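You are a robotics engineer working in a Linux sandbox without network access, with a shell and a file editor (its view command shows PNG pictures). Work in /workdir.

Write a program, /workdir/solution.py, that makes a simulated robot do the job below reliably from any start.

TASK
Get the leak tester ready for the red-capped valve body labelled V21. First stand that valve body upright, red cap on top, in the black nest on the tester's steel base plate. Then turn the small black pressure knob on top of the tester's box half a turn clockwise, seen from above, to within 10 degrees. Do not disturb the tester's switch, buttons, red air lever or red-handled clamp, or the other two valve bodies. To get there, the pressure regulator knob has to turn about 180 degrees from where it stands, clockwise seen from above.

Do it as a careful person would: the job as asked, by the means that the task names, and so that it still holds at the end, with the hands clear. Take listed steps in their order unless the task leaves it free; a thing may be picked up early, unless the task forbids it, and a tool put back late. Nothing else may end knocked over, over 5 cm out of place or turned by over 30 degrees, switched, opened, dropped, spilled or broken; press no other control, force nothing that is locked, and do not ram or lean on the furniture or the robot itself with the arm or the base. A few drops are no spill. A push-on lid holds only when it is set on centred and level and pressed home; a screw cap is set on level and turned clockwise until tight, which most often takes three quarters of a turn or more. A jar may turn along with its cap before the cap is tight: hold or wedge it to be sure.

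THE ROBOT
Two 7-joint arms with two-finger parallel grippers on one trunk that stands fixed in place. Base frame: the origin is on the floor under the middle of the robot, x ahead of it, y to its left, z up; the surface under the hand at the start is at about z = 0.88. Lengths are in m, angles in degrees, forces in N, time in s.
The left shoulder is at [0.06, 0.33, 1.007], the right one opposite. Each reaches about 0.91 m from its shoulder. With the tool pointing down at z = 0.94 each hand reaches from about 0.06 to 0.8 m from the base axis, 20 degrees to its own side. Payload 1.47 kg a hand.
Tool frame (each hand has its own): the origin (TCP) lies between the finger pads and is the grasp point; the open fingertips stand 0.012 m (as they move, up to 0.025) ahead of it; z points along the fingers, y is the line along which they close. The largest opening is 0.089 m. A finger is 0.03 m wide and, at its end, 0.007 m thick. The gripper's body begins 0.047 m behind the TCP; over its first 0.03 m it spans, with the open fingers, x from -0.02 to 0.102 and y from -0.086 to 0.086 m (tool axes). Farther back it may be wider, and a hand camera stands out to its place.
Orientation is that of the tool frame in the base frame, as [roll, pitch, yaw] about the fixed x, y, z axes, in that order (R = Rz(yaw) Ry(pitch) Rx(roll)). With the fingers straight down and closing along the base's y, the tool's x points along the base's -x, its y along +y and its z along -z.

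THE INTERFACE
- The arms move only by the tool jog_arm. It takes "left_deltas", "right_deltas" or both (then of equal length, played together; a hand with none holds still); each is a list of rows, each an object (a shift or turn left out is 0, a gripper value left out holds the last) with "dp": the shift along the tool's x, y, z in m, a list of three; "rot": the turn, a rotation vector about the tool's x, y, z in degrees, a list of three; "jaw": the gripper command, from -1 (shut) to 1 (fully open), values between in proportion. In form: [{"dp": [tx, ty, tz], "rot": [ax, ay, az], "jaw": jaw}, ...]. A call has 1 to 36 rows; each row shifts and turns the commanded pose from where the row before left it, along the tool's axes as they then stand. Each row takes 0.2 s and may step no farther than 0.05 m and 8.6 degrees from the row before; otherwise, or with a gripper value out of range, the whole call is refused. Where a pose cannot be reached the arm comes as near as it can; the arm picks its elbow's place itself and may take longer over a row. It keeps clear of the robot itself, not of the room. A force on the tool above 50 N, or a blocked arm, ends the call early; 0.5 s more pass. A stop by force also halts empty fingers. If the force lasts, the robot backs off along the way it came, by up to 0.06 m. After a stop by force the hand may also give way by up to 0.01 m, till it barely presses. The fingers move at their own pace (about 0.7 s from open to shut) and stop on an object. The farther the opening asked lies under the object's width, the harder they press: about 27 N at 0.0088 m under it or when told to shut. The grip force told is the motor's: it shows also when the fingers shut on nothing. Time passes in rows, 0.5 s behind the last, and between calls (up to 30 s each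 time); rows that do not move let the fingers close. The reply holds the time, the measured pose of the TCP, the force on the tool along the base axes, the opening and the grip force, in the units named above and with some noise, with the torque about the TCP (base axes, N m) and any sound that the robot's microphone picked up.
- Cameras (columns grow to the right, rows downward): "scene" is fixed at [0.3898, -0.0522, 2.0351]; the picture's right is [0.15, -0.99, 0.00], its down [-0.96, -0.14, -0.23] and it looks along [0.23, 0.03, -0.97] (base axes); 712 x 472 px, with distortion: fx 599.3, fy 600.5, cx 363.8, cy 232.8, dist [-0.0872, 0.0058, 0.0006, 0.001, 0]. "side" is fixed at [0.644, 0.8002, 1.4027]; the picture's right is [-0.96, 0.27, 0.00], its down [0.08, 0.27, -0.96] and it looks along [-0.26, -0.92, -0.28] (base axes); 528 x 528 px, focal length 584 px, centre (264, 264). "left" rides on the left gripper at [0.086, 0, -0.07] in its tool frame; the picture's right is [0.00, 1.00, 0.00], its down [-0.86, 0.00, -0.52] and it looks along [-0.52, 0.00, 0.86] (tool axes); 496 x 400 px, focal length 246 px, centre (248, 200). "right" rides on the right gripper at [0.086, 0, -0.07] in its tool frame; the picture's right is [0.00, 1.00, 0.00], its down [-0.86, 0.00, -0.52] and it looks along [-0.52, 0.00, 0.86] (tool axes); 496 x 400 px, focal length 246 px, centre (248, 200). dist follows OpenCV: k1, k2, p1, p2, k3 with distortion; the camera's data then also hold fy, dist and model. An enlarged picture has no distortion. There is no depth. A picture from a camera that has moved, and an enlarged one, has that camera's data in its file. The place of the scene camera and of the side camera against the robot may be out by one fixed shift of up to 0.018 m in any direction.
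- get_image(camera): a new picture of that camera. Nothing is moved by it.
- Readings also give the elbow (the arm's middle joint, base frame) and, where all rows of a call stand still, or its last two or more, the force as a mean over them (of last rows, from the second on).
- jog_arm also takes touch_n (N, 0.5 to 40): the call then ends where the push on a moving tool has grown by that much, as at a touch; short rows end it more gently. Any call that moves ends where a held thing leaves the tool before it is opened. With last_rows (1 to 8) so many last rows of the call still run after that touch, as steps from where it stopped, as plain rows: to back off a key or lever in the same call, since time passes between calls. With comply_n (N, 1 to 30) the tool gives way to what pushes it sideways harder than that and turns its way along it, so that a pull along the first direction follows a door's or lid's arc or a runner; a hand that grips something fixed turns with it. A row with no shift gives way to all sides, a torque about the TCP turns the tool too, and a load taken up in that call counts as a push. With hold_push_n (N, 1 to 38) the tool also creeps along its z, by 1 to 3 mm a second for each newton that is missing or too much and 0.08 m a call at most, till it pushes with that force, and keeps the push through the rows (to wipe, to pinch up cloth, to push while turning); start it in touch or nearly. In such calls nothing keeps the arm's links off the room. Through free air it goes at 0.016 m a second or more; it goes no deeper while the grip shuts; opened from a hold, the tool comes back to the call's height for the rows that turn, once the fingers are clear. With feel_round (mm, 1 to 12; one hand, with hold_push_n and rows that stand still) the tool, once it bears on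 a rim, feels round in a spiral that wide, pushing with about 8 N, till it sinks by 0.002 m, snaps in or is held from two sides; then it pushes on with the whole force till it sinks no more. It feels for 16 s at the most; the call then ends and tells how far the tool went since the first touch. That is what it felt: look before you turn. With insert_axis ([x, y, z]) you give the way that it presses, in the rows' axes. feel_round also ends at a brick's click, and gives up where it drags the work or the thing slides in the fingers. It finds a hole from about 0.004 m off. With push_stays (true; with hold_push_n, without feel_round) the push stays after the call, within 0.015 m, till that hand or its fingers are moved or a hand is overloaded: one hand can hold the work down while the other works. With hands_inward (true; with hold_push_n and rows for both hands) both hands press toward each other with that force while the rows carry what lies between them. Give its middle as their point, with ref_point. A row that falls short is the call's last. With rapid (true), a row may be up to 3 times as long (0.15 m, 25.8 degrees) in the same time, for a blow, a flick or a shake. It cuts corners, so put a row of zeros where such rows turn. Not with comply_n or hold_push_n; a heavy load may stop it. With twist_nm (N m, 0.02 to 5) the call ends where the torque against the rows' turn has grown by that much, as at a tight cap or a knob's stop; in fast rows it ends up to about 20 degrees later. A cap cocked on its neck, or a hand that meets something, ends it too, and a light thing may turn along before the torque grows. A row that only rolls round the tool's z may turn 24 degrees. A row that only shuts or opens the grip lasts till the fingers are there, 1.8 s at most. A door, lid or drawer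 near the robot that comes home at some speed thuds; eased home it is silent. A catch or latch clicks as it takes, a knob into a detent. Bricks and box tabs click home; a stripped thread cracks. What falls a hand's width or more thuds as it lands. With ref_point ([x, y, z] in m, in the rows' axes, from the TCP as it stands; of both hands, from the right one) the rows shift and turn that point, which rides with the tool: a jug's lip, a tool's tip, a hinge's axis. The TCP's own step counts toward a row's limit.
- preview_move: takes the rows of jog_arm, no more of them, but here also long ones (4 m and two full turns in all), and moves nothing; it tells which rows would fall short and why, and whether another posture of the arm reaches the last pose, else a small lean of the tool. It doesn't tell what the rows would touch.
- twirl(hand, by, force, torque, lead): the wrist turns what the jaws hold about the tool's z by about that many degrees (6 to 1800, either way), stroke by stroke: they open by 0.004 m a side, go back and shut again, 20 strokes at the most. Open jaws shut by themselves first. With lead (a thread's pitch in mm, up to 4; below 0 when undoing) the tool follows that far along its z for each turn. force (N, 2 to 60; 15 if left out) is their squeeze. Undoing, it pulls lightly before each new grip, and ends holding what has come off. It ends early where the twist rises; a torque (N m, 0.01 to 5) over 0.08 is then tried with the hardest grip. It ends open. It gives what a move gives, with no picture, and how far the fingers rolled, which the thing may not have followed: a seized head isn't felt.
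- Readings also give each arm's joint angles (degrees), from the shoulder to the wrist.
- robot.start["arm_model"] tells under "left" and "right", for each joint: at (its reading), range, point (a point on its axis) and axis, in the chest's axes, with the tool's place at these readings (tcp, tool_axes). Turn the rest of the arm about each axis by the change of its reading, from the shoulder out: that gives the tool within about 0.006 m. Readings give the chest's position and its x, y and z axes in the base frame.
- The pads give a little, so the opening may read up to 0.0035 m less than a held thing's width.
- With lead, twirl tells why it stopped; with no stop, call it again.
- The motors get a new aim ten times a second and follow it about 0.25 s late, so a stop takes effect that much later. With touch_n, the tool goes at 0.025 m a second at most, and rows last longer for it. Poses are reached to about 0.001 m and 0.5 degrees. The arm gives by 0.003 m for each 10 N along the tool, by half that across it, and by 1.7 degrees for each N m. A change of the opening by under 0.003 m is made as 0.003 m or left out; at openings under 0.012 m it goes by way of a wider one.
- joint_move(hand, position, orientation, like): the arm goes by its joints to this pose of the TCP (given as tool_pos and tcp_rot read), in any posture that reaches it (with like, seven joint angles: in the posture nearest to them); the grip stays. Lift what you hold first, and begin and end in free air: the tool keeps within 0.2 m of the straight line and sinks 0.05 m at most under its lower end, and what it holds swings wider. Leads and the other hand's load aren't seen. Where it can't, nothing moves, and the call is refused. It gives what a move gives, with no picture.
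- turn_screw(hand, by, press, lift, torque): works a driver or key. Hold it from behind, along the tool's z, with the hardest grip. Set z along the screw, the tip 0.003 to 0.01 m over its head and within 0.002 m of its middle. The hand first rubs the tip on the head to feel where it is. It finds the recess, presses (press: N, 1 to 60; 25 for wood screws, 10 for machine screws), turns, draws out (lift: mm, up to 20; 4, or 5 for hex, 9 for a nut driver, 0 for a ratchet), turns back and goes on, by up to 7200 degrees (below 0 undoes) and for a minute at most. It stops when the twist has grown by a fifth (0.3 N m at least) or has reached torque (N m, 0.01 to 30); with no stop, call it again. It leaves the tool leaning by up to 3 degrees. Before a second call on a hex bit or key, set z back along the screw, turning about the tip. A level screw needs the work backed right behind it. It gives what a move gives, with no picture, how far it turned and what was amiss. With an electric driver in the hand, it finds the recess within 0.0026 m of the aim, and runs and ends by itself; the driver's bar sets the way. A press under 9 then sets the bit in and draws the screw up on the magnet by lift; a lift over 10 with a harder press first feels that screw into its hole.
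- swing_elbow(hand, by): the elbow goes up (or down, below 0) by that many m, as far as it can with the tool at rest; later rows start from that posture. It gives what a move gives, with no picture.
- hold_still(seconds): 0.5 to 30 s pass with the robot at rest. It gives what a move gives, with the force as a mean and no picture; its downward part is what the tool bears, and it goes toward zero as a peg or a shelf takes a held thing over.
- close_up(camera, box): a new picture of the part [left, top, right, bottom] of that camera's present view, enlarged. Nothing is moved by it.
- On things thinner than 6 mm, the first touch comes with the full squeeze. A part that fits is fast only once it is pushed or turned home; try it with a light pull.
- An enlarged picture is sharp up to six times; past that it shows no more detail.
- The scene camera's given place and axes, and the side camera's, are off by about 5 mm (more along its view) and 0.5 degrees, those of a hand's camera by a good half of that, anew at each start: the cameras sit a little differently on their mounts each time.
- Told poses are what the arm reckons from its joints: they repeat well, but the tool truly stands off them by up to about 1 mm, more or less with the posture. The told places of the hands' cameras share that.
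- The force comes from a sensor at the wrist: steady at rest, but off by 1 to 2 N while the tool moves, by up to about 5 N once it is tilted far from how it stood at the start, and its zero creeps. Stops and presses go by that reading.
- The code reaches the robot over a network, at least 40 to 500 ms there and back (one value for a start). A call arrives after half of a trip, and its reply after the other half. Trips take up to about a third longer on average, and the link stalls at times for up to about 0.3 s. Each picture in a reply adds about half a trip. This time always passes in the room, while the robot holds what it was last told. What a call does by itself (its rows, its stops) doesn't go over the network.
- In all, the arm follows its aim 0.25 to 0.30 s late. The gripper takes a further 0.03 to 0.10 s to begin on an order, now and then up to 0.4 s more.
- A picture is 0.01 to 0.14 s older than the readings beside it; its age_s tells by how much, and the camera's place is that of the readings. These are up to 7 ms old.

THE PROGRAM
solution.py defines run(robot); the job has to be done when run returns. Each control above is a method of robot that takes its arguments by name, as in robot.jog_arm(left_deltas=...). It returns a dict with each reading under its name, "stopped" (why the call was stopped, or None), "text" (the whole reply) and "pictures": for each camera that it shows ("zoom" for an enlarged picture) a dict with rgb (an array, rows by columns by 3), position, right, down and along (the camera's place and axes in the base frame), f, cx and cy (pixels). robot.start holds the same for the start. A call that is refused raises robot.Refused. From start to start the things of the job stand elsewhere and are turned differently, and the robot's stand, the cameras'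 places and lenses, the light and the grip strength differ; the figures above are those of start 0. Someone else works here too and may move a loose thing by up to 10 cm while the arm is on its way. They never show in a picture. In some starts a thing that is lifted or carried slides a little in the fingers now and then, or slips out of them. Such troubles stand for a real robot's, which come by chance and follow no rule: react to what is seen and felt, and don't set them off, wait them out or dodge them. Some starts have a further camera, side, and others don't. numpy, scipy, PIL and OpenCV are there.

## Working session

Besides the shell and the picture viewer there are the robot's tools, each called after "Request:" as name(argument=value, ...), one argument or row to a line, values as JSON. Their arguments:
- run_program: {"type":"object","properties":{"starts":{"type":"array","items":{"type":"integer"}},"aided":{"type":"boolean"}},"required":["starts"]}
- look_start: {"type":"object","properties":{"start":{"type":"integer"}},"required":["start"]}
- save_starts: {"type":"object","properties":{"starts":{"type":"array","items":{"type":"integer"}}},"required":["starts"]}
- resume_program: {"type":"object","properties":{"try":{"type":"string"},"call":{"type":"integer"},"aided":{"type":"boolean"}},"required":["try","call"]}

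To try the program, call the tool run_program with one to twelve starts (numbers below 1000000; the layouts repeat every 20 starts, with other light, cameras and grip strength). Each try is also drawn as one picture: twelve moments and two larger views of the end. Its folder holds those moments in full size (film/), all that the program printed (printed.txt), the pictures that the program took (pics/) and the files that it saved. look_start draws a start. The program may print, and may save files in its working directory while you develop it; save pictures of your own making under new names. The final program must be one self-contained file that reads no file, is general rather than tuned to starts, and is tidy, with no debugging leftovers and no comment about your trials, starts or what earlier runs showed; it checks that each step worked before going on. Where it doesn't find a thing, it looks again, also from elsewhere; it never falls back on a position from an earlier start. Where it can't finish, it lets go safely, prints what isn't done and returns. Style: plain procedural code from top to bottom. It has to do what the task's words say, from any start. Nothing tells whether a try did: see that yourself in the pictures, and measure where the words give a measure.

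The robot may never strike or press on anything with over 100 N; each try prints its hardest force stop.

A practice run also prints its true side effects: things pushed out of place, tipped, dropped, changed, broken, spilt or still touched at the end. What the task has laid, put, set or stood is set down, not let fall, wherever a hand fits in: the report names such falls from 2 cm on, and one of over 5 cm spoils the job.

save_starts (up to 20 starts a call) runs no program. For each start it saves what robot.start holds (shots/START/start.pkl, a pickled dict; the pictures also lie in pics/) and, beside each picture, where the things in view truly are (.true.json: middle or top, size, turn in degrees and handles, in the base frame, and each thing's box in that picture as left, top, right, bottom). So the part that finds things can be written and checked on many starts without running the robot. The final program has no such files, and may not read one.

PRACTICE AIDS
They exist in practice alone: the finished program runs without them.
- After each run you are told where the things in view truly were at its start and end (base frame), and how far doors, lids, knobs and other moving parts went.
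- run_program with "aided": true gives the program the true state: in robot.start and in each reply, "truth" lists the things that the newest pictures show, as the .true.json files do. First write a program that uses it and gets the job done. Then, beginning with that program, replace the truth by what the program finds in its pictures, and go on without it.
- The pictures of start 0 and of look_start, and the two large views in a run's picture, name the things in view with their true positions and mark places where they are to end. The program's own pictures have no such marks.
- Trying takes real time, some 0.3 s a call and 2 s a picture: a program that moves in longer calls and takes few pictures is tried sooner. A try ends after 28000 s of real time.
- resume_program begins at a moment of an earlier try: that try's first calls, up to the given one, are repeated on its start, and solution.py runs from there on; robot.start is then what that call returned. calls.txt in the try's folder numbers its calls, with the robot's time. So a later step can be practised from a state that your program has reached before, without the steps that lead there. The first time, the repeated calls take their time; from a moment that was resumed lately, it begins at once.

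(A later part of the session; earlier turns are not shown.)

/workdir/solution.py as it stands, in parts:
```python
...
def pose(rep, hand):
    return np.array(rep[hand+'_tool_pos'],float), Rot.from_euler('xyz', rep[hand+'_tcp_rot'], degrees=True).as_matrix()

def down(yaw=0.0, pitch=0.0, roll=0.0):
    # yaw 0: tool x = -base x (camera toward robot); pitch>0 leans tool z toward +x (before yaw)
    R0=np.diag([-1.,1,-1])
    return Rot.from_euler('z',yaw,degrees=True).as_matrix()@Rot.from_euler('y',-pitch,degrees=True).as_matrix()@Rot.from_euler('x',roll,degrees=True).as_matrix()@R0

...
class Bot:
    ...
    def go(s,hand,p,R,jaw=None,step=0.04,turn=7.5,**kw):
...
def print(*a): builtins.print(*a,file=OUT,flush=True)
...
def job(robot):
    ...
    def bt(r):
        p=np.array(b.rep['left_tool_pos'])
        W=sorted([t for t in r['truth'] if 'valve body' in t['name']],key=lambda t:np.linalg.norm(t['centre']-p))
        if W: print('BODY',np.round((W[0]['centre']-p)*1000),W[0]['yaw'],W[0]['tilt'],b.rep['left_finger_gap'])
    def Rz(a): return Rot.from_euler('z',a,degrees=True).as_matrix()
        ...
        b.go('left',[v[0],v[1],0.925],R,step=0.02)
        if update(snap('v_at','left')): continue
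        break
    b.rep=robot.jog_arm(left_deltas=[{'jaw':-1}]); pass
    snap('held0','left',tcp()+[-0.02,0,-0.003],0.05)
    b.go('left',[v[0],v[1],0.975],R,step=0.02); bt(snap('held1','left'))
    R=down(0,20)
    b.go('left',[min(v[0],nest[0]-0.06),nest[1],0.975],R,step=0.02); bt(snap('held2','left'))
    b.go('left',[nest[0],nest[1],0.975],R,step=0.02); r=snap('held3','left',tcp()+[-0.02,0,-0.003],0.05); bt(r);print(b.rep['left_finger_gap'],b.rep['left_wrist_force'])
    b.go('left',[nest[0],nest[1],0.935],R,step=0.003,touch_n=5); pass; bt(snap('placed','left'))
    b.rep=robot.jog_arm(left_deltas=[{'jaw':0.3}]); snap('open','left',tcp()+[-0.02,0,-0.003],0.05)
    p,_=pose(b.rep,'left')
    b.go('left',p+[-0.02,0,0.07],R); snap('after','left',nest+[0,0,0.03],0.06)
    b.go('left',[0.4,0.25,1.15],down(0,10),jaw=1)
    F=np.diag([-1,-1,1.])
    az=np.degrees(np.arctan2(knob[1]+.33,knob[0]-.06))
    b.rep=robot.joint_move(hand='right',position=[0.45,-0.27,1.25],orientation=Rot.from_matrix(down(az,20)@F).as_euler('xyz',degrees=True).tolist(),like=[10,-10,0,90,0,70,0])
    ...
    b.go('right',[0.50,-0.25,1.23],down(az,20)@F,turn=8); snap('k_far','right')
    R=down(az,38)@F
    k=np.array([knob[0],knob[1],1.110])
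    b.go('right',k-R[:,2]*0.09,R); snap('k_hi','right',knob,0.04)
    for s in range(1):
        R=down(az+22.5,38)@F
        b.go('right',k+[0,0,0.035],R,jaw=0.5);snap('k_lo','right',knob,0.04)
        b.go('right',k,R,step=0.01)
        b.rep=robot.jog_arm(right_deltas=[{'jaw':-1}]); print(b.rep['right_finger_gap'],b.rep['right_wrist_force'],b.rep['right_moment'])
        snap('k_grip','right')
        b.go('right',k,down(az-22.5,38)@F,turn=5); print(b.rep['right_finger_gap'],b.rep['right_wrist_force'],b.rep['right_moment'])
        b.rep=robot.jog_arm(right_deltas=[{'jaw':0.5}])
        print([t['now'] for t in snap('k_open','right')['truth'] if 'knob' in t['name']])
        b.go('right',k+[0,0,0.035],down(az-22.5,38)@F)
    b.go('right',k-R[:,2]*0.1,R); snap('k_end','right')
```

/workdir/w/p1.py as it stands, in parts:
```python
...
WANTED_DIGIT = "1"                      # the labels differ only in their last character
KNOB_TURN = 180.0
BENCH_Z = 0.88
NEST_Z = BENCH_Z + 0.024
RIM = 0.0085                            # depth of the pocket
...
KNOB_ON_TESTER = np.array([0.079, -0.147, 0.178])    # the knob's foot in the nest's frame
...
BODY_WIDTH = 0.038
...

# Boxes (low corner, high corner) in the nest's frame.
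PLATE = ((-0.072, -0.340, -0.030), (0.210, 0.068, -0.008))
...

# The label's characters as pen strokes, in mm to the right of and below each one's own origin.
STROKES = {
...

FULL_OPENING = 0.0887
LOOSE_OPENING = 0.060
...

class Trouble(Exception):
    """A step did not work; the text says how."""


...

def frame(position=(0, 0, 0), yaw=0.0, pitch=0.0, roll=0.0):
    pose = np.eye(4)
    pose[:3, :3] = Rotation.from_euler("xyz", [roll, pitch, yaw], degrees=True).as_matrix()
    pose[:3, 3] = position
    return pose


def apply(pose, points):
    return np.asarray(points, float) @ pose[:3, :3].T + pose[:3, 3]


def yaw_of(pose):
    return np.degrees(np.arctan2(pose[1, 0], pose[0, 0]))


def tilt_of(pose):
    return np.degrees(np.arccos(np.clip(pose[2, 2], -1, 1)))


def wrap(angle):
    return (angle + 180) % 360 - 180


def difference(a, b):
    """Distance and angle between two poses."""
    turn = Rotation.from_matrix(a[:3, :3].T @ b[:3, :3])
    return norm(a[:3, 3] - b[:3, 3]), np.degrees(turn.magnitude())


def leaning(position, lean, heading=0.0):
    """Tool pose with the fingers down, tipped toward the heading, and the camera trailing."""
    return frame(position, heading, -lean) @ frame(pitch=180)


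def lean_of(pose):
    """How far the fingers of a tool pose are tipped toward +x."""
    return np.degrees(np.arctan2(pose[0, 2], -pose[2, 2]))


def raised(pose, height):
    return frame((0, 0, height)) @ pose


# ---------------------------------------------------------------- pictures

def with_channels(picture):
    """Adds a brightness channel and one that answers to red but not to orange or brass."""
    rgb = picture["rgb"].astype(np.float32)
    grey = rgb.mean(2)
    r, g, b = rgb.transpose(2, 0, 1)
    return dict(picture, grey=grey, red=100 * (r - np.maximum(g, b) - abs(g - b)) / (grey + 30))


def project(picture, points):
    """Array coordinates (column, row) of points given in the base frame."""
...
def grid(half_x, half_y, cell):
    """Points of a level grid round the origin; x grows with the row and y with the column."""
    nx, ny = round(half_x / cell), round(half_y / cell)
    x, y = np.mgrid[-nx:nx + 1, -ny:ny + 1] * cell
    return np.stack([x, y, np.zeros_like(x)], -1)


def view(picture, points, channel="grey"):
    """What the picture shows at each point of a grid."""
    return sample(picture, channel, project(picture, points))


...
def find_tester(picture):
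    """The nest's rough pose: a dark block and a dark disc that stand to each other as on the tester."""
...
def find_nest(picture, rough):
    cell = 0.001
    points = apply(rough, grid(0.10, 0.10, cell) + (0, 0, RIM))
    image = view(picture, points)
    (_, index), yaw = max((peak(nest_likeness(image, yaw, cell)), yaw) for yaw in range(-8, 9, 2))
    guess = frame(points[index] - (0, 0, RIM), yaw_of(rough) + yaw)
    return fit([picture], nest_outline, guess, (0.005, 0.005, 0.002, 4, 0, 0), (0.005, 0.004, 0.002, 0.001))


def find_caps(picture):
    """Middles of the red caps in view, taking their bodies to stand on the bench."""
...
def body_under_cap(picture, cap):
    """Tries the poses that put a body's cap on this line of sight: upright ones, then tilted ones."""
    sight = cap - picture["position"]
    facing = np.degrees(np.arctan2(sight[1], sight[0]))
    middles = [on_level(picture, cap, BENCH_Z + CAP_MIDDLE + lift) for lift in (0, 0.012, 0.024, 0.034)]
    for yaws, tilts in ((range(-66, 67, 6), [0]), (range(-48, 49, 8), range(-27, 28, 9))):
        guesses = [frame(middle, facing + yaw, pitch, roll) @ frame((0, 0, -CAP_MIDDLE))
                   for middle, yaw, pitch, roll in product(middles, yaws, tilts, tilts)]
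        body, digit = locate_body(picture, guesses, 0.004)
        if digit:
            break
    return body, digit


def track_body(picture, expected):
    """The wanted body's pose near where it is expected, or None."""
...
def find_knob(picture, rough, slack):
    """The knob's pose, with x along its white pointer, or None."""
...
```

```bash
cd /workdir; python3 - <<'E'
s=open('w/p1.py').read()
old=s[s.index("# Boxes (low corner"):s.index("# The label's characters")]
new='''# What the hand has to keep off. The tester's parts as (low x, y), (high x, y), top in the nest's frame:
# base plate, nest, clamp and case. A valve body as (radius, top): block, then collar with cap.
TESTER = (((-0.072, -0.340), (0.210, 0.068), -0.010), ((-0.044, -0.032), (0.044, 0.032), RIM),
          ((0.045, -0.022), (0.170, 0.022), 0.300), ((0.012, -0.340), (0.260, -0.095), 0.210))
BODY_TIERS = ((0.036, 0.050), (0.018, 0.077))
MARGIN = 0.007

'''
s=s.replace(old,new)
old=s[s.index("FULL_OPENING = "):s.index("class Trouble")]
new='''SHOULDERS = {"left": np.array([0.06, 0.33, 1.007]), "right": np.array([0.06, -0.33, 1.007])}
FULL_OPENING = 0.0887
LOOSE_OPENING = 0.060
GRIP_OPENING = 0.029                    # full force on the block, yet too wide to catch the cap
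GRIP_HEIGHT = 0.043                     # of the grasp point above the body's foot
BODY_LEAN = 20.0                        # gives the reach to the nest and keeps the wrist off the clamp
CLEARANCE = 0.016                       # under the body while it is carried
NUDGES = ((0, 0), (0, 0), (0.0015, 0), (-0.0015, 0), (0, 0.0012), (0, -0.0012))
KNOB_LEAN = 38.0                        # the knob is beyond the reach of an upright hand
KNOB_STROKE = 47.0
ATTEMPTS = 7


'''
s=s.replace(old,new)
s=s.replace('''def lean_of(pose):
    """How far the fingers of a tool pose are tipped toward +x."""
    return np.degrees(np.arctan2(pose[0, 2], -pose[2, 2]))
''','''def lean_of(pose):
    """How far the fingers of a tool pose are tipped toward +x."""
    return np.degrees(np.arctan2(pose[0, 2], -pose[2, 2]))


def bearing(origin, point):
    return np.degrees(np.arctan2(point[1] - origin[1], point[0] - origin[0]))
''')
s=s.replace('''    sight = cap - picture["position"]
    facing = np.degrees(np.arctan2(sight[1], sight[0]))
''','''    facing = bearing(picture["position"], cap)
''')
s=s.replace('''    guess = frame(points[index] - (0, 0, RIM), yaw_of(rough) + yaw)
    return fit([picture], nest_outline, guess, (0.005, 0.005, 0.002, 4, 0, 0), (0.005, 0.004, 0.002, 0.001))
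''','''    guess = frame(points[index] - (0, 0, RIM), yaw_of(rough) + yaw)
    fits = [fit([picture], nest_outline, guess @ frame((shift, 0, 0)), (0.005, 0.005, 0.002, 4, 0, 0),
                (0.005, 0.004, 0.002, 0.001)) for shift in (0, 0.006, -0.006, 0.012, -0.012)]
    return max(fits, key=lambda result: result[1])
''')
open('w/p1.py','w').write(s)
E
cat > w/p2.py <<'E'


# ---------------------------------------------------------------- moving and looking

def tool_pose(job, hand):
    roll, pitch, yaw = job.readings[hand + "_tcp_rot"]
    return frame(job.readings[hand + "_tool_pos"], yaw, pitch, roll)


def rows_through(poses, step, turn):
    rows = []
    for a, b in zip(poses, poses[1:]):
        distance, angle = difference(a, b)
        count = int(max(distance / step, angle / turn)) + 1
        rotation = Rotation.from_matrix(a[:3, :3].T @ b[:3, :3]).as_rotvec() / count
        for row in range(count):
            axes = a[:3, :3] @ Rotation.from_rotvec(rotation * row).as_matrix()
            rows.append({"dp": ((b[:3, 3] - a[:3, 3]) / count @ axes).tolist(), "rot": np.degrees(rotation).tolist()})
    return rows


def jog(job, hand, poses, step=0.04, turn=7.0, **stops):
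    """Leads the tool through the poses and lets it settle; gives why it stopped early, or None."""
    rows = rows_through([tool_pose(job, hand), *poses], step, turn) + [{"dp": [0, 0, 0]}] * 3
    for first in range(0, len(rows), 36):
        job.readings = job.robot.jog_arm(**{hand + "_deltas": rows[first:first + 36]}, **stops)
        stopped = job.readings["stopped"]
        if stopped:
            job.readings = job.robot.hold_still(seconds=0.5)
            return stopped
    return None


def move(job, hand, poses, **options):
    """As jog, for moves that have to arrive."""
    stopped = jog(job, hand, poses, **options)
    distance, angle = difference(tool_pose(job, hand), poses[-1])
    if stopped or distance > 0.006 or angle > 4:
        raise Trouble(stopped or f"the {hand} hand did not reach its place")


def set_opening(job, hand, opening):
    job.readings = job.robot.jog_arm(**{hand + "_deltas": [{"jaw": 2 * opening / FULL_OPENING - 1}]})
    job.readings = job.robot.hold_still(seconds=0.5)


def look(job, hand, target=None, radius=0.0):
    """A picture of a hand's camera; with a target, enlarged to that radius round it."""
    tool = tool_pose(job, hand)
    if target is None:
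        picture = job.robot.get_image(camera=hand)["pictures"][hand]
    else:
        camera = job.robot.start["pictures"][hand]
        roll, pitch, yaw = job.robot.start[hand + "_tcp_rot"]
        as_at_start = apply(frame(job.robot.start[hand + "_tool_pos"], yaw, pitch, roll) @ inv(tool), target)
        size = np.array(camera["rgb"].shape[1::-1])
        depth = max((as_at_start - camera["position"]) @ camera["along"], 0.05)
        half = size / 2 * np.clip(2 * radius * camera["f"] / depth / size[1], 1 / 6, 1)
        middle = np.clip(project(camera, as_at_start), half, size - half)
        box = np.round(np.r_[middle - half, middle + half]).astype(int).tolist()
        picture = job.robot.close_up(camera=hand, box=box)["pictures"]["zoom"]
    return with_channels(dict(picture, position=picture["position"] + tool[:3, :3] @ job.camera_shift[hand]))


def calibrate(job, hand, pictures):
    """Finds how far a camera sits off its told place, from the open fingers against several backgrounds."""
    brightest = np.max([picture["rgb"] for picture in [job.robot.start["pictures"][hand], *pictures]], 0)
    tool = tool_pose(job, hand)
    fingers, agree = fit([with_channels(dict(pictures[-1], rgb=brightest))], finger_outline, tool,
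                         (0.004, 0.004, 0.004, 0, 0, 0), (0.008, 0.005, 0.002, 0.001))
    if agree > 0.5:
        job.camera_shift[hand] = job.camera_shift[hand] - apply(inv(tool), fingers[:3, 3])


# ---------------------------------------------------------------- keeping clear

def box_points(low, high):
    axes = [np.linspace(a, b, int((b - a) / 0.014) + 2) for a, b in zip(low, high)]
    return np.stack(np.meshgrid(*axes), -1).reshape(-1, 3)


def hand_points(opening):
    """Points that fill fingertips, knuckles, gripper body, camera and wrist, in the tool's frame."""
    y = opening / 2
    parts = ((-0.015, 0.015, y + 0.010, -0.010, 0.023), (-0.020, 0.020, y + 0.030, -0.047, -0.010),
             (-0.020, 0.040, y + 0.042, -0.090, -0.047), (0.040, 0.102, 0.045, -0.090, -0.047),
             (-0.042, 0.042, 0.042, -0.200, -0.090))
    return np.vstack([box_points((back, -side, rear), (front, side, ahead)) for back, front, side, rear, ahead in parts])


def floor_under(job, points):
    """The height of what stands under each point or close beside it."""
    floor = np.full(len(points), BENCH_Z)
    local = apply(inv(job.nest), points)[:, :2]
    for low, high, top in TESTER:
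        inside = ((local > np.subtract(low, MARGIN)) & (local < np.add(high, MARGIN))).all(1)
        floor = np.maximum(floor, inside * (NEST_Z + top))
    for cap, (radius, top) in product(job.caps, BODY_TIERS):
        floor = np.maximum(floor, (norm(points[:, :2] - cap[:2], axis=1) < radius + MARGIN) * (BENCH_Z + top))
    return floor


def headroom(job, pose, points):
    """How far a set of points that rides on the pose could still go down."""
    points = apply(pose, points)
    return (points[:, 2] - floor_under(job, points)).min()


def survey_pose(job, ahead=0.0, leftward=0.0):
    return leaning((0.36 + ahead, job.nest[1, 3] + 0.13 + leftward, BENCH_Z + 0.30), 0)


def travel(job, goal):
    """Takes the empty left hand to a viewpoint, by way of the survey pose if something is in between."""
    here, hand = tool_pose(job, "left"), hand_points(FULL_OPENING)
    between = [frame(share * (here[:3, 3] - goal[:3, 3])) @ goal for share in np.linspace(0, 1, 12)]
    blocked = min(headroom(job, pose, hand) for pose in between) < 0
    jog(job, "left", [survey_pose(job), goal] if blocked else [goal])


# ---------------------------------------------------------------- finding the nest and the body

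def locate_tester(job):
    for camera in ("scene", "right", "left"):
        rough, _ = find_tester(with_channels(job.robot.start["pictures"][camera]))
        if rough is not None:
            return rough
    for y in (0.05, 0.20, 0.35):
        jog(job, "left", [leaning((0.42, y, BENCH_Z + 0.40), 0, -15)])
        for picture in (look(job, "left"), with_channels(job.robot.get_image(camera="scene")["pictures"]["scene"])):
            rough, _ = find_tester(picture)
            if rough is not None:
                return rough
    raise Trouble("the tester was not found")


def measure_nest(job):
    """Looks at the nest from farther off, then from close by and with the hand set as for seating."""
    job.nest = locate_tester(job)
    move(job, "left", [survey_pose(job)])
    job.survey = look(job, "left")
    for offset in ((-0.08, 0, 0.13), (-0.12, 0.03, 0.16), (-0.10, -0.02, 0.11)):
        jog(job, "left", [job.nest @ leaning(offset, BODY_LEAN)])
        calibrate(job, "left", [job.survey, look(job, "left")])
        nest, agree = find_nest(look(job, "left", job.nest[:3, 3], 0.09), job.nest)
        if agree < 0.7:
            continue
        move(job, "left", [nest @ leaning((-0.02, 0, 0.07), BODY_LEAN)])
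        nest, agree = fit([look(job, "left", nest[:3, 3], 0.05)], nest_outline, nest, (0.002, 0.002, 0.002, 2, 0, 0))
        if agree > 0.7:
            job.nest = nest
            return
    raise Trouble("the nest was not found")


def loose_caps(job, picture):
    """The caps in view, without the red parts of the tester and what lies behind it."""
    caps = []
    for cap in find_caps(picture):
        x, y, _ = apply(inv(job.nest), cap)
        if not (x > -0.04 and y < -0.07) and not (x > 0.06 and y < 0.06):
            caps.append(cap)
    return caps


def inspect_cap(job, cap):
    """Reads the label under a cap, from other sides if need be; gives pose and digit, or two Nones."""
    hand = hand_points(FULL_OPENING)
    for heading in (0, 45, max(bearing(SHOULDERS["left"], cap), -35)):
        views = [frame(cap, heading) @ leaning((-back, 0, 0.10), BODY_LEAN) for back in (0.04, 0.08, 0.12, 0.16, 0.20)]
        views = [pose for pose in views if headroom(job, pose, hand) > 0.02]
        if not views:
            continue
        travel(job, views[0])
        near = [seen for seen in loose_caps(job, look(job, "left")) if norm(seen - cap) < 0.045]
        if not near:
            break
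        body, digit = body_under_cap(look(job, "left", near[0] - (0, 0, 0.03), 0.06), near[0])
        if digit:
            return body, digit
    return None, None


def find_body(job):
    """Surveys the bench and reads labels till it has the wanted body; job.caps then holds the others."""
    for shift in ((0, 0), (-0.12, 0), (0.04, 0.18), (0, -0.16)):
        travel(job, survey_pose(job, *shift))
        job.survey = look(job, "left")
        job.caps = loose_caps(job, job.survey)
        for cap in sorted(job.caps, key=lambda cap: norm(cap[:2] - job.last_seen[:2])):
            body, digit = inspect_cap(job, cap)
            if digit == WANTED_DIGIT:
                job.caps = [other for other in job.caps if other is not cap]
                job.last_seen = body[:3, 3]
                return body
    raise Trouble("valve body V21 was not found standing anywhere")


def is_seated(job, body):
    distance, angle = difference(job.nest, body)
    return distance < 0.0045 and angle < 5


# ---------------------------------------------------------------- handling the body

def grasp_pose(body, lean):
    """Square to the body as far as the wrist's range allows; the closing fingers align the rest."""
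    lowest = bearing(SHOULDERS["left"], body[:3, 3])
    twist = np.clip(yaw_of(body), lowest, lowest + 85) - yaw_of(body)
    squared = frame(body[:3, 3], yaw_of(body)) if tilt_of(body) < 3 else body
    squared = squared @ frame(yaw=twist)
    return squared, squared @ leaning((0, 0, GRIP_HEIGHT), lean), min(LOOSE_OPENING + 0.001 * abs(twist), FULL_OPENING)


def approach_pose(grasp):
    return frame((-0.02, 0, 0.065)) @ grasp


def choose_lean(job, body):
    """The usual lean, or a steeper one where the camera would meet something."""
    rooms = {}
    for lean in (BODY_LEAN, 10, 0, -10):
        _, grasp, opening = grasp_pose(body, lean)
        rooms[lean] = min(headroom(job, grasp, hand_points(opening)), 0.002)
    return max(rooms, key=rooms.get)


def measure_grip(job):
    """Sees how the body now sits between the fingers; gives its pose and the picture."""
    if abs(job.readings["left_finger_gap"] - BODY_WIDTH) > 0.004:
        raise Trouble("the body is not held by its block")
    tool = tool_pose(job, "left")
    picture = look(job, "left", apply(tool @ job.grip, (-0.02, 0, 0.03)), 0.055)
    body = track_body(picture, tool @ job.grip)
    if body is None:
        raise Trouble("the body is not seen between the fingers")
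    job.grip = inv(tool) @ body
    job.last_seen = body[:3, 3]
    return body, picture


def pick_up(job, body):
    lean = choose_lean(job, body)
    jog(job, "left", [approach_pose(grasp_pose(body, lean)[1])])
    body = track_body(look(job, "left", apply(body, (0, 0, 0.04)), 0.05), body)
    if body is None:
        raise Trouble("the body is no longer where it was seen")
    squared, grasp, opening = grasp_pose(body, lean)
    set_opening(job, "left", opening)
    move(job, "left", [raised(grasp, 0.045), grasp], step=0.005, touch_n=8)
    now = track_body(look(job, "left", apply(body, (-0.02, 0, 0.03)), 0.055), body)
    if now is None or difference(now, body)[0] > 0.006:
        raise Trouble("the body moved before it was gripped")
    job.grip = inv(tool_pose(job, "left")) @ squared
    set_opening(job, "left", GRIP_OPENING)
    measure_grip(job)


def grip_is_good(job):
    """Whether the body sits deep enough in the fingers, and at a lean that suits the nest."""
    tool = inv(job.grip)
    return abs(lean_of(tool) - BODY_LEAN) < 8 and tool[2, 3] < GRIP_HEIGHT + 0.012 and abs(tool[0, 3]) < 0.012


def plan_carry(job, start, goal):
    """Upright body poses 2 cm apart, along the route on which the body can stay lowest."""
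    load = np.vstack([box_points((-0.030, -0.019, 0), (0.030, 0.019, 0)), apply(inv(job.grip), hand_points(BODY_WIDTH))])
    a, b = start[:3, 3] * (1, 1, 0), goal[:3, 3] * (1, 1, 0)
    routes = []
    for corner in ((a + b) / 2, (min(a[0], b[0] - 0.12), b[1], 0), (a[0] - 0.06, b[1], 0), (b[0], a[1], 0)):
        legs = [np.linspace(p, q, int(norm(np.subtract(q, p)) / 0.02) + 2) for p, q in ((a, corner), (corner, b))]
        points = np.vstack([legs[0], legs[1][1:]])
        poses = [frame(point, yaw) for point, yaw in zip(points, np.linspace(yaw_of(start), yaw_of(goal), len(points)))]
        heights = maximum_filter([CLEARANCE - headroom(job, pose, load) for pose in poses], 3)
        routes.append(((heights - BENCH_Z + 0.03).sum(), [raised(*station) for station in zip(poses, heights)]))
    return min(routes, key=lambda route: route[0])[1]


def carry(job, goal):
    """Carries the body to a little above the goal, checking its hold after every few stations."""
    stations = plan_carry(job, tool_pose(job, "left") @ job.grip, goal)
    ends = sorted({1, *range(len(stations), 0, -7)})
    for first, end in zip([0] + ends, ends):
        move(job, "left", [station @ inv(job.grip) for station in stations[first:end]], step=0.021)
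        measure_grip(job)


def lower_till_touch(job, goal):
    return jog(job, "left", [raised(goal, -0.005) @ inv(job.grip)], step=0.003, touch_n=5)


def release(job):
    """Opens the left hand and takes it up and back, clear of the body."""
    set_opening(job, "left", max(LOOSE_OPENING, job.readings["left_finger_gap"]))
    job.grip = None
    here = tool_pose(job, "left")
    jog(job, "left", [raised(here, 0.04), approach_pose(here)], step=0.02)
    set_opening(job, "left", FULL_OPENING)


def bare_spot(job):
    """A place on the bench near the nest that shows nothing but the bench and leaves room for the hand."""
    room = np.vstack([box_points((-0.04, -0.03, 0), (0.04, 0.03, 0)),
                      apply(leaning((0, 0, GRIP_HEIGHT), BODY_LEAN), hand_points(FULL_OPENING))])
    spots = []
    for x, y in product(np.arange(-0.32, -0.12, 0.02), np.arange(-0.04, 0.25, 0.02)):
        spot = raised(job.nest @ frame((x, y, 0)), BENCH_Z - job.nest[2, 3])
        seen = cv2.GaussianBlur(view(job.survey, apply(spot, grid(0.045, 0.035, 0.002))), (0, 0), 1)
        blocked = headroom(job, spot, room) < -0.001
        spots.append((blocked + max(np.ptp(seen) / seen.mean(), 0.15) + 0.3 * np.hypot(x, y), spot))
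    return min(spots, key=lambda spot: spot[0])[1]


def put_aside(job):
    spot = bare_spot(job)
    carry(job, spot)
    lower_till_touch(job, spot)
    release(job)


def insert(job):
    """Lines the foot up just over the pocket and lowers it by feel; where it meets the rim, tries again."""
    for nudge in NUDGES:
        move(job, "left", [raised(job.nest, RIM + 0.005) @ inv(job.grip)], step=0.01, touch_n=12)
        _, picture = measure_grip(job)
        nest, agree = fit([picture], nest_outline, job.nest, (0.001, 0.001, 0.0003, 0.2, 0, 0), (0.0015, 0.001, 0.0007))
        goal = (nest if agree > 0.3 else job.nest) @ frame((*nudge, 0))
        move(job, "left", [raised(goal, RIM + 0.004) @ inv(job.grip)], step=0.01)
        lower_till_touch(job, goal)
        if is_seated(job, measure_grip(job)[0]):
            return
    raise Trouble("the body does not go down into the nest")


def let_go(job):
    """Whatever the left hand still holds is set down where it is; then the hand rises."""
    if job.grip is not None and job.readings["left_finger_gap"] > GRIP_OPENING + 0.003:
        here = tool_pose(job, "left")
        set_opening(job, "left", GRIP_OPENING)
        if job.readings["left_wrist_force"][2] < job.empty_force - 1.5:
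            jog(job, "left", [raised(here, BENCH_Z + 0.03 - here[2, 3])], step=0.003, touch_n=4)
    release(job)


def body_is_in_nest(job):
    for offset in ((-0.02, 0, 0.11), (-0.05, 0.02, 0.14)):
        travel(job, job.nest @ leaning(offset, BODY_LEAN))
        body = track_body(look(job, "left", apply(job.nest, (0, 0, 0.04)), 0.05), job.nest)
        if body is not None:
            return is_seated(job, body)
    return False


def seat_body(job):
    for _ in range(ATTEMPTS):
        try:
            body = find_body(job)
            if is_seated(job, body):
                return
            job.empty_force = job.readings["left_wrist_force"][2]
            pick_up(job, body)
            if grip_is_good(job):
                carry(job, job.nest)
            if not grip_is_good(job):
                put_aside(job)
                continue
            insert(job)
            release(job)
            if body_is_in_nest(job):
                return
        except Trouble as trouble:
            print("Starting over with the valve body:", trouble)
            let_go(job)
    raise Trouble("the valve body could not be seated")


# ---------------------------------------------------------------- turning the knob

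def knob_grasp(knob, heading):
    """The right hand on the knob, leaning away from the shoulder with its camera on top."""
    return frame(knob[:3, 3], heading) @ leaning((-0.004, 0, 0.031), KNOB_LEAN) @ frame(yaw=180)


def knob_viewpoint(knob, heading):
    return raised(knob_grasp(knob, heading), 0.035) @ frame((0, 0, -0.07))


def measure_knob(job, rough, heading):
    for turn in (0, 15, -15):
        jog(job, "right", [knob_viewpoint(rough, heading + turn)])
        knob = find_knob(look(job, "right", apply(rough, (0, 0, 0.012)), 0.05), rough, 0.015)
        if knob is not None:
            return knob
    raise Trouble("the knob or its pointer was not found")


def stroke_knob(job, knob, heading, angle):
    """Grips the knob, turns it clockwise by the angle about its own axis, and lets go."""
    arc = [knob_grasp(knob, heading + offset) for offset in np.linspace(angle / 2, -angle / 2, 11)]
    move(job, "right", [raised(arc[0], 0.032)])
    move(job, "right", arc[:1], step=0.005, touch_n=8)
    set_opening(job, "right", GRIP_OPENING)
    if not 0.032 < job.readings["right_finger_gap"] < 0.046:
        raise Trouble("the fingers did not close on the knob")
    stopped = jog(job, "right", arc[1:], twist_nm=1.0)
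    release_knob(job)
    if stopped:
        raise Trouble("the knob does not turn freely")


def release_knob(job):
    set_opening(job, "right", LOOSE_OPENING + 0.006)
    jog(job, "right", [raised(tool_pose(job, "right"), 0.032)], step=0.02)


def turn_knob(job):
    """Turns in strokes and reads the pointer after each, till the half turn is made."""
    knob = job.nest @ frame(KNOB_ON_TESTER)
    heading = bearing(SHOULDERS["right"], knob[:3, 3])
    ready = leaning((0.45, -0.27, BENCH_Z + 0.37), 20, heading) @ frame(yaw=180)
    job.readings = job.robot.joint_move(hand="right", position=ready[:3, 3].tolist(), like=[10, -10, 0, 90, 0, 70, 0],
                                        orientation=Rotation.from_matrix(ready[:3, :3]).as_euler("xyz", True).tolist())
    job.readings = job.robot.hold_still(seconds=0.5)
    backdrop = look(job, "right")
    jog(job, "right", [knob_viewpoint(knob, heading)])
    calibrate(job, "right", [backdrop, look(job, "right")])
    knob, remaining = measure_knob(job, knob, heading), KNOB_TURN
    for _ in range(12):
        if abs(remaining) < 3:
            break
        try:
            stroke_knob(job, knob, heading, remaining / np.ceil(abs(remaining) / KNOB_STROKE))
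        except Trouble as trouble:
            print("Looking at the knob again:", trouble)
            release_knob(job)
        before, knob = knob, measure_knob(job, knob, heading)
        remaining -= wrap(yaw_of(before) - yaw_of(knob))
    jog(job, "right", [ready])
    if abs(remaining) > 8:
        raise Trouble(f"the knob stands {remaining:.0f} degrees short of the half turn")
    return KNOB_TURN - remaining


# ---------------------------------------------------------------- the job

def run(robot):
    job = SimpleNamespace(robot=robot, readings=robot.start, camera_shift={"left": np.zeros(3), "right": np.zeros(3)},
                          nest=None, survey=None, caps=[], last_seen=np.zeros(3), grip=None, empty_force=0.0)
    undone = ["standing V21 in the nest", "turning the knob"]
    try:
        measure_nest(job)
        seat_body(job)
        undone.pop(0)
        travel(job, survey_pose(job, leftward=0.08))
        turned = turn_knob(job)
        undone = ["keeping V21 in the nest"]
        if not body_is_in_nest(job):
            seat_body(job)
        travel(job, survey_pose(job))
        print(f"Done: V21 stands in the nest, and the knob is turned {turned:.0f} degrees clockwise.")
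    except (Trouble, robot.Refused) as trouble:
        if job.grip is not None:
            let_go(job)
        if job.readings["right_finger_gap"] < LOOSE_OPENING:
            release_knob(job)
        print(f"Not done: {' and '.join(undone)} ({trouble}).")
E
cat > w/dev.py <<'E'


# ======== DEV LOGGING (not part of the final program)
import pickle, time, sys, traceback
_LOG = []
_OUT = open("out.txt", "w")
def _p(*a): print(*a, file=_OUT, flush=True)
def _sh(P):
    if P is None: return "None"
    return f'{np.round(P[:3,3]*1000,1).tolist()} ypr{np.round(Rotation.from_matrix(P[:3,:3]).as_euler("xyz",degrees=True)[::-1],1).tolist()}'
class _Spy:
    def __init__(s, r): s._r = r; s.start = r.start; s.Refused = r.Refused; s.last = r.start; s.pic = None
    def __getattr__(s, n):
        f = getattr(s._r, n)
        def g(**k):
            who = [x.name for x in traceback.extract_stack()[:-1] if not x.name.startswith(("_", "<"))]
            who = ">".join(who[-3:])
            r = f(**k)
            if r["pictures"]:
                _LOG.append((who, {k: v for k, v in s.last.items() if k not in ("pictures", "arm_model")}, r)); s.pic = r
                _p(f"  pic#{len(_LOG)-1}", who)
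            else:
                s.last = r
                h = "right" if "right_deltas" in k or k.get("hand") == "right" else "left"
                if n != "hold_still":
                    _p(f"{r['t']:6.1f}", who, h[0], r[h+"_tool_pos"], r[h+"_tcp_rot"], "F", r[h+"_wrist_force"], "gap", r[h+"_finger_gap"], "j", np.round(r[h+"_joint angles"]).astype(int).tolist(), (r["stopped"] or "")[:90], r.get("sound", ""))
            return r
        return g
def _truth(name, P):
    T = [t for t in (_spy.pic or {}).get("truth", []) if name in t["name"]]
    if not T or P is None: return ""
    if name == "knob": return f"TRUE err {np.round((P[:3,3]-T[0]['pivot'])*1000,1)} now {T[0]['now']} sum {yaw_of(P)+T[0]['now']:.1f}"
    m = apply(P, (0, 0, 0.0355)); t = min(T, key=lambda t: norm(t["centre"]-m))
    return f"TRUE err {np.round((m-t['centre'])*1000,1)} yaw {t['yaw']+90} tilt {t['tilt']}"
def _wrap(name, show):
    f = globals()[name]
    def _g(*a, **k):
        t = time.process_time(); r = f(*a, **k); _p("    ", name, show(a, r), f"({time.process_time()-t:.1f}s)"); return r
    globals()[name] = _g
_wrap("find_nest", lambda a, r: f"{_sh(r[0])} {r[1]:.2f}")
_wrap("calibrate", lambda a, r: np.round(a[0].camera_shift[a[1]]*1000, 1))
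_wrap("measure_nest", lambda a, r: _sh(a[0].nest))
_wrap("loose_caps", lambda a, r: np.round(np.array(r)*1000).tolist())
_wrap("body_under_cap", lambda a, r: f"{_sh(r[0])} {r[1]} {_truth('valve body', r[0])}")
_wrap("track_body", lambda a, r: f"{_sh(r)} {_truth('valve body', r)}")
_wrap("measure_grip", lambda a, r: f"tool in body {np.round(inv(a[0].grip)[:3,3]*1000,1)} lean {lean_of(inv(a[0].grip)):.1f}")
_wrap("choose_lean", lambda a, r: r)
_wrap("plan_carry", lambda a, r: [np.round(s[:3,3]*1000).astype(int).tolist() for s in r[::2]])
_wrap("bare_spot", lambda a, r: _sh(r))
_wrap("find_knob", lambda a, r: f"{_sh(r)} {_truth('knob', r)}")
_fit = fit
def fit(pictures, outline, *a, **k):
    r = _fit(pictures, outline, *a, **k)
    if outline in (nest_outline, finger_outline) and sys._getframe(1).f_code.co_name in ("insert", "measure_nest", "calibrate"): _p("     fit", outline.__name__, _sh(r[0]), f"{r[1]:.2f}")
    return r
_run = run
def run(robot):
    global _spy
    _spy = _Spy(robot)
    _LOG.append(("start", {}, robot.start))
    try: _run(_spy)
    finally: pickle.dump(_LOG, open("log.pkl", "wb"))
E
cat w/p1.py w/p2.py w/dev.py > solution.py; python3 -c "
import ast;ast.parse(open('solution.py').read())"; python3 -m pyflakes solution.py 2>/dev/null
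```

```text
(no output)
```

Request:
run_program(
  starts=[0,2],
  aided=true,
)

```text
start 0: the program ran to its end; ended at 175 s after 133 calls; force stops 0; side effects: none; picture: runs/006_start0/film.png
truly, at the start (base frame, m): dispensing valve body middle [0.397, 0.145, 0.916], turned -86.0 degrees; leak tester nest top [0.619, -0.005, 0.904], turned -90.0 degrees; pressure regulator knob middle [0.698, -0.152, 1.094], turned to 0.0 degrees (shut 0.0, open 270.0); dispensing valve body middle [0.492, 0.14, 0.916], turned -97.0 degrees; dispensing valve body middle [0.587, 0.15, 0.916], turned -87.0 degrees; dust cap middle [0.398, 0.145, 0.948], turned -86.0 degrees; dust cap middle [0.493, 0.14, 0.948], turned -97.0 degrees
truly, at the end (base frame, m): dispensing valve body middle [0.619, -0.005, 0.94], turned -90.0 degrees; leak tester nest top [0.619, -0.005, 0.904], turned -90.0 degrees; pressure regulator knob middle [0.698, -0.152, 1.094], turned to 178.5 degrees (shut 0.0, open 270.0); dispensing valve body middle [0.492, 0.14, 0.916], turned -97.0 degrees; dispensing valve body middle [0.587, 0.15, 0.916], turned -87.0 degrees; dust cap middle [0.493, 0.14, 0.948], turned -97.0 degrees; dust cap middle [0.588, 0.15, 0.948], turned -87.0 degrees; press ram middle [0.63, -0.455, 1.043], slid to 0.0 (shut 0.0, open 0.026); press lever middle [0.688, -0.51, 1.164], turned to -0.0 degrees (shut 0.0, open 105.0); dust cap middle [0.62, -0.005, 0.973], turned -90.0 degrees; clamp pad middle [0.676, -0.005, 1.075], slid to -0.0 (shut 0.0, open 0.003); hex key middle [0.495, -0.02, 0.881], turned -85.0 degrees; bronze bush middle [0.495, -0.38, 0.912], slid to 0.0 (shut 0.0, open 0.01); cross screwdriver middle [0.505, -0.22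, 0.895], turned 86.0 degrees; vent button middle [0.645, -0.279, 0.932], slid to -0.0 (shut 0.0, open 0.003); stem guide block middle [0.495, -0.38, 0.895], turned -82.0 degrees
truly, parts that move: pressure regulator knob turns from 0 (shut) to 270 (open) degrees: 0 at the start, 0 to 178.5 on the way, 178.5 at the end; clamp pad slides from 0 (shut) to 3 (open) mm: -0 at the start, -0 to -0 on the way, -0 at the end; clamp bar turns from -3 (shut) to 90 (open) degrees: 82 at the start, 82 to 82 on the way, 82 at the end; toggle clamp turns from 0 (shut) to 95 (open) degrees: 95 at the start, 95 to 95 on the way, 95 at the end; tester power switch turns from -25 (shut) to 25 (open) degrees: -25 at the start, -25 to -25 on the way, -25 at the end; test button slides from 0 (shut) to 3 (open) mm: -0 at the start, -0 to -0 on the way, -0 at the end; vent button slides from 0 (shut) to 3 (open) mm: -0 at the start, -0 to -0 on the way, -0 at the end; press ram slides from 0 (shut) to 26 (open) mm: 0 at the start, 0 to 0 on the way, 0 at the end
Done: V21 stands in the nest, and the knob is turned 179 degrees clockwise.

start 2: the program ran to its end; ended at 189 s after 120 calls; force stops 0; side effects: none; picture: runs/006_start2/film.png
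truly, at the start (base frame, m): dispensing valve body middle [0.554, 0.23, 0.916], turned -86.0 degrees; leak tester nest top [0.669, 0.045, 0.904], turned -90.0 degrees; pressure regulator knob middle [0.748, -0.102, 1.094], turned to 0.0 degrees (shut 0.0, open 270.0); dispensing valve body middle [0.649, 0.225, 0.916], turned -97.0 degrees; dispensing valve body middle [0.744, 0.235, 0.916], turned -87.0 degrees
truly, at the end (base frame, m): dispensing valve body middle [0.669, 0.045, 0.94], turned -90.0 degrees; leak tester nest top [0.669, 0.045, 0.904], turned -90.0 degrees; pressure regulator knob middle [0.748, -0.102, 1.094], turned to 177.8 degrees (shut 0.0, open 270.0); dispensing valve body middle [0.649, 0.225, 0.916], turned -97.0 degrees; dispensing valve body middle [0.744, 0.235, 0.916], turned -87.0 degrees; press ram middle [0.68, -0.405, 1.043], slid to 0.0 (shut 0.0, open 0.026); bronze bush middle [0.545, -0.33, 0.912], slid to 0.0 (shut 0.0, open 0.01); press lever middle [0.738, -0.46, 1.164], turned to -0.0 degrees (shut 0.0, open 105.0); stem guide block middle [0.545, -0.33, 0.895], turned -82.0 degrees; dust cap middle [0.65, 0.225, 0.948], turned -97.0 degrees; bronze bush middle [0.54, -0.415, 0.912], slid to 0.0 (shut 0.0, open 0.01); hex key middle [0.545, 0.03, 0.881], turned -85.0 degrees; cross screwdriver middle [0.555, -0.17, 0.895], turned 86.0 degrees; blue rag middle [0.379, -0.193, 0.881], its own corners [[0.241, -0.076, 0.881], [0.257, -0.314, 0.881], [0.5, -0.302, 0.881], [0.485, -0.065, 0.882]], 100% lying open; ink pad middle [0.435, -0.395, 0.886], turned -88.0 degrees; stem guide block middle [0.54, -0.415, 0.895], turned -96.0 degrees
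truly, parts that move: pressure regulator knob turns from 0 (shut) to 270 (open) degrees: 0 at the start, 0 to 177.8 on the way, 177.8 at the end; clamp pad slides from 0 (shut) to 3 (open) mm: -0 at the start, -0 to -0 on the way, -0 at the end; clamp bar turns from -3 (shut) to 90 (open) degrees: 82 at the start, 82 to 82 on the way, 82 at the end; toggle clamp turns from 0 (shut) to 95 (open) degrees: 95 at the start, 95 to 95 on the way, 95 at the end; tester power switch turns from -25 (shut) to 25 (open) degrees: -25 at the start, -25 to -25 on the way, -25 at the end; test button slides from 0 (shut) to 3 (open) mm: -0 at the start, -0 to -0 on the way, -0 at the end; vent button slides from 0 (shut) to 3 (open) mm: -0 at the start, -0 to -0 on the way, -0 at the end; press ram slides from 0 (shut) to 26 (open) mm: 0 at the start, 0 to 0 on the way, 0 at the end
Starting over with the valve body: the body is not seen between the fingers
Done: V21 stands in the nest, and the knob is turned 178 degrees clockwise.
```

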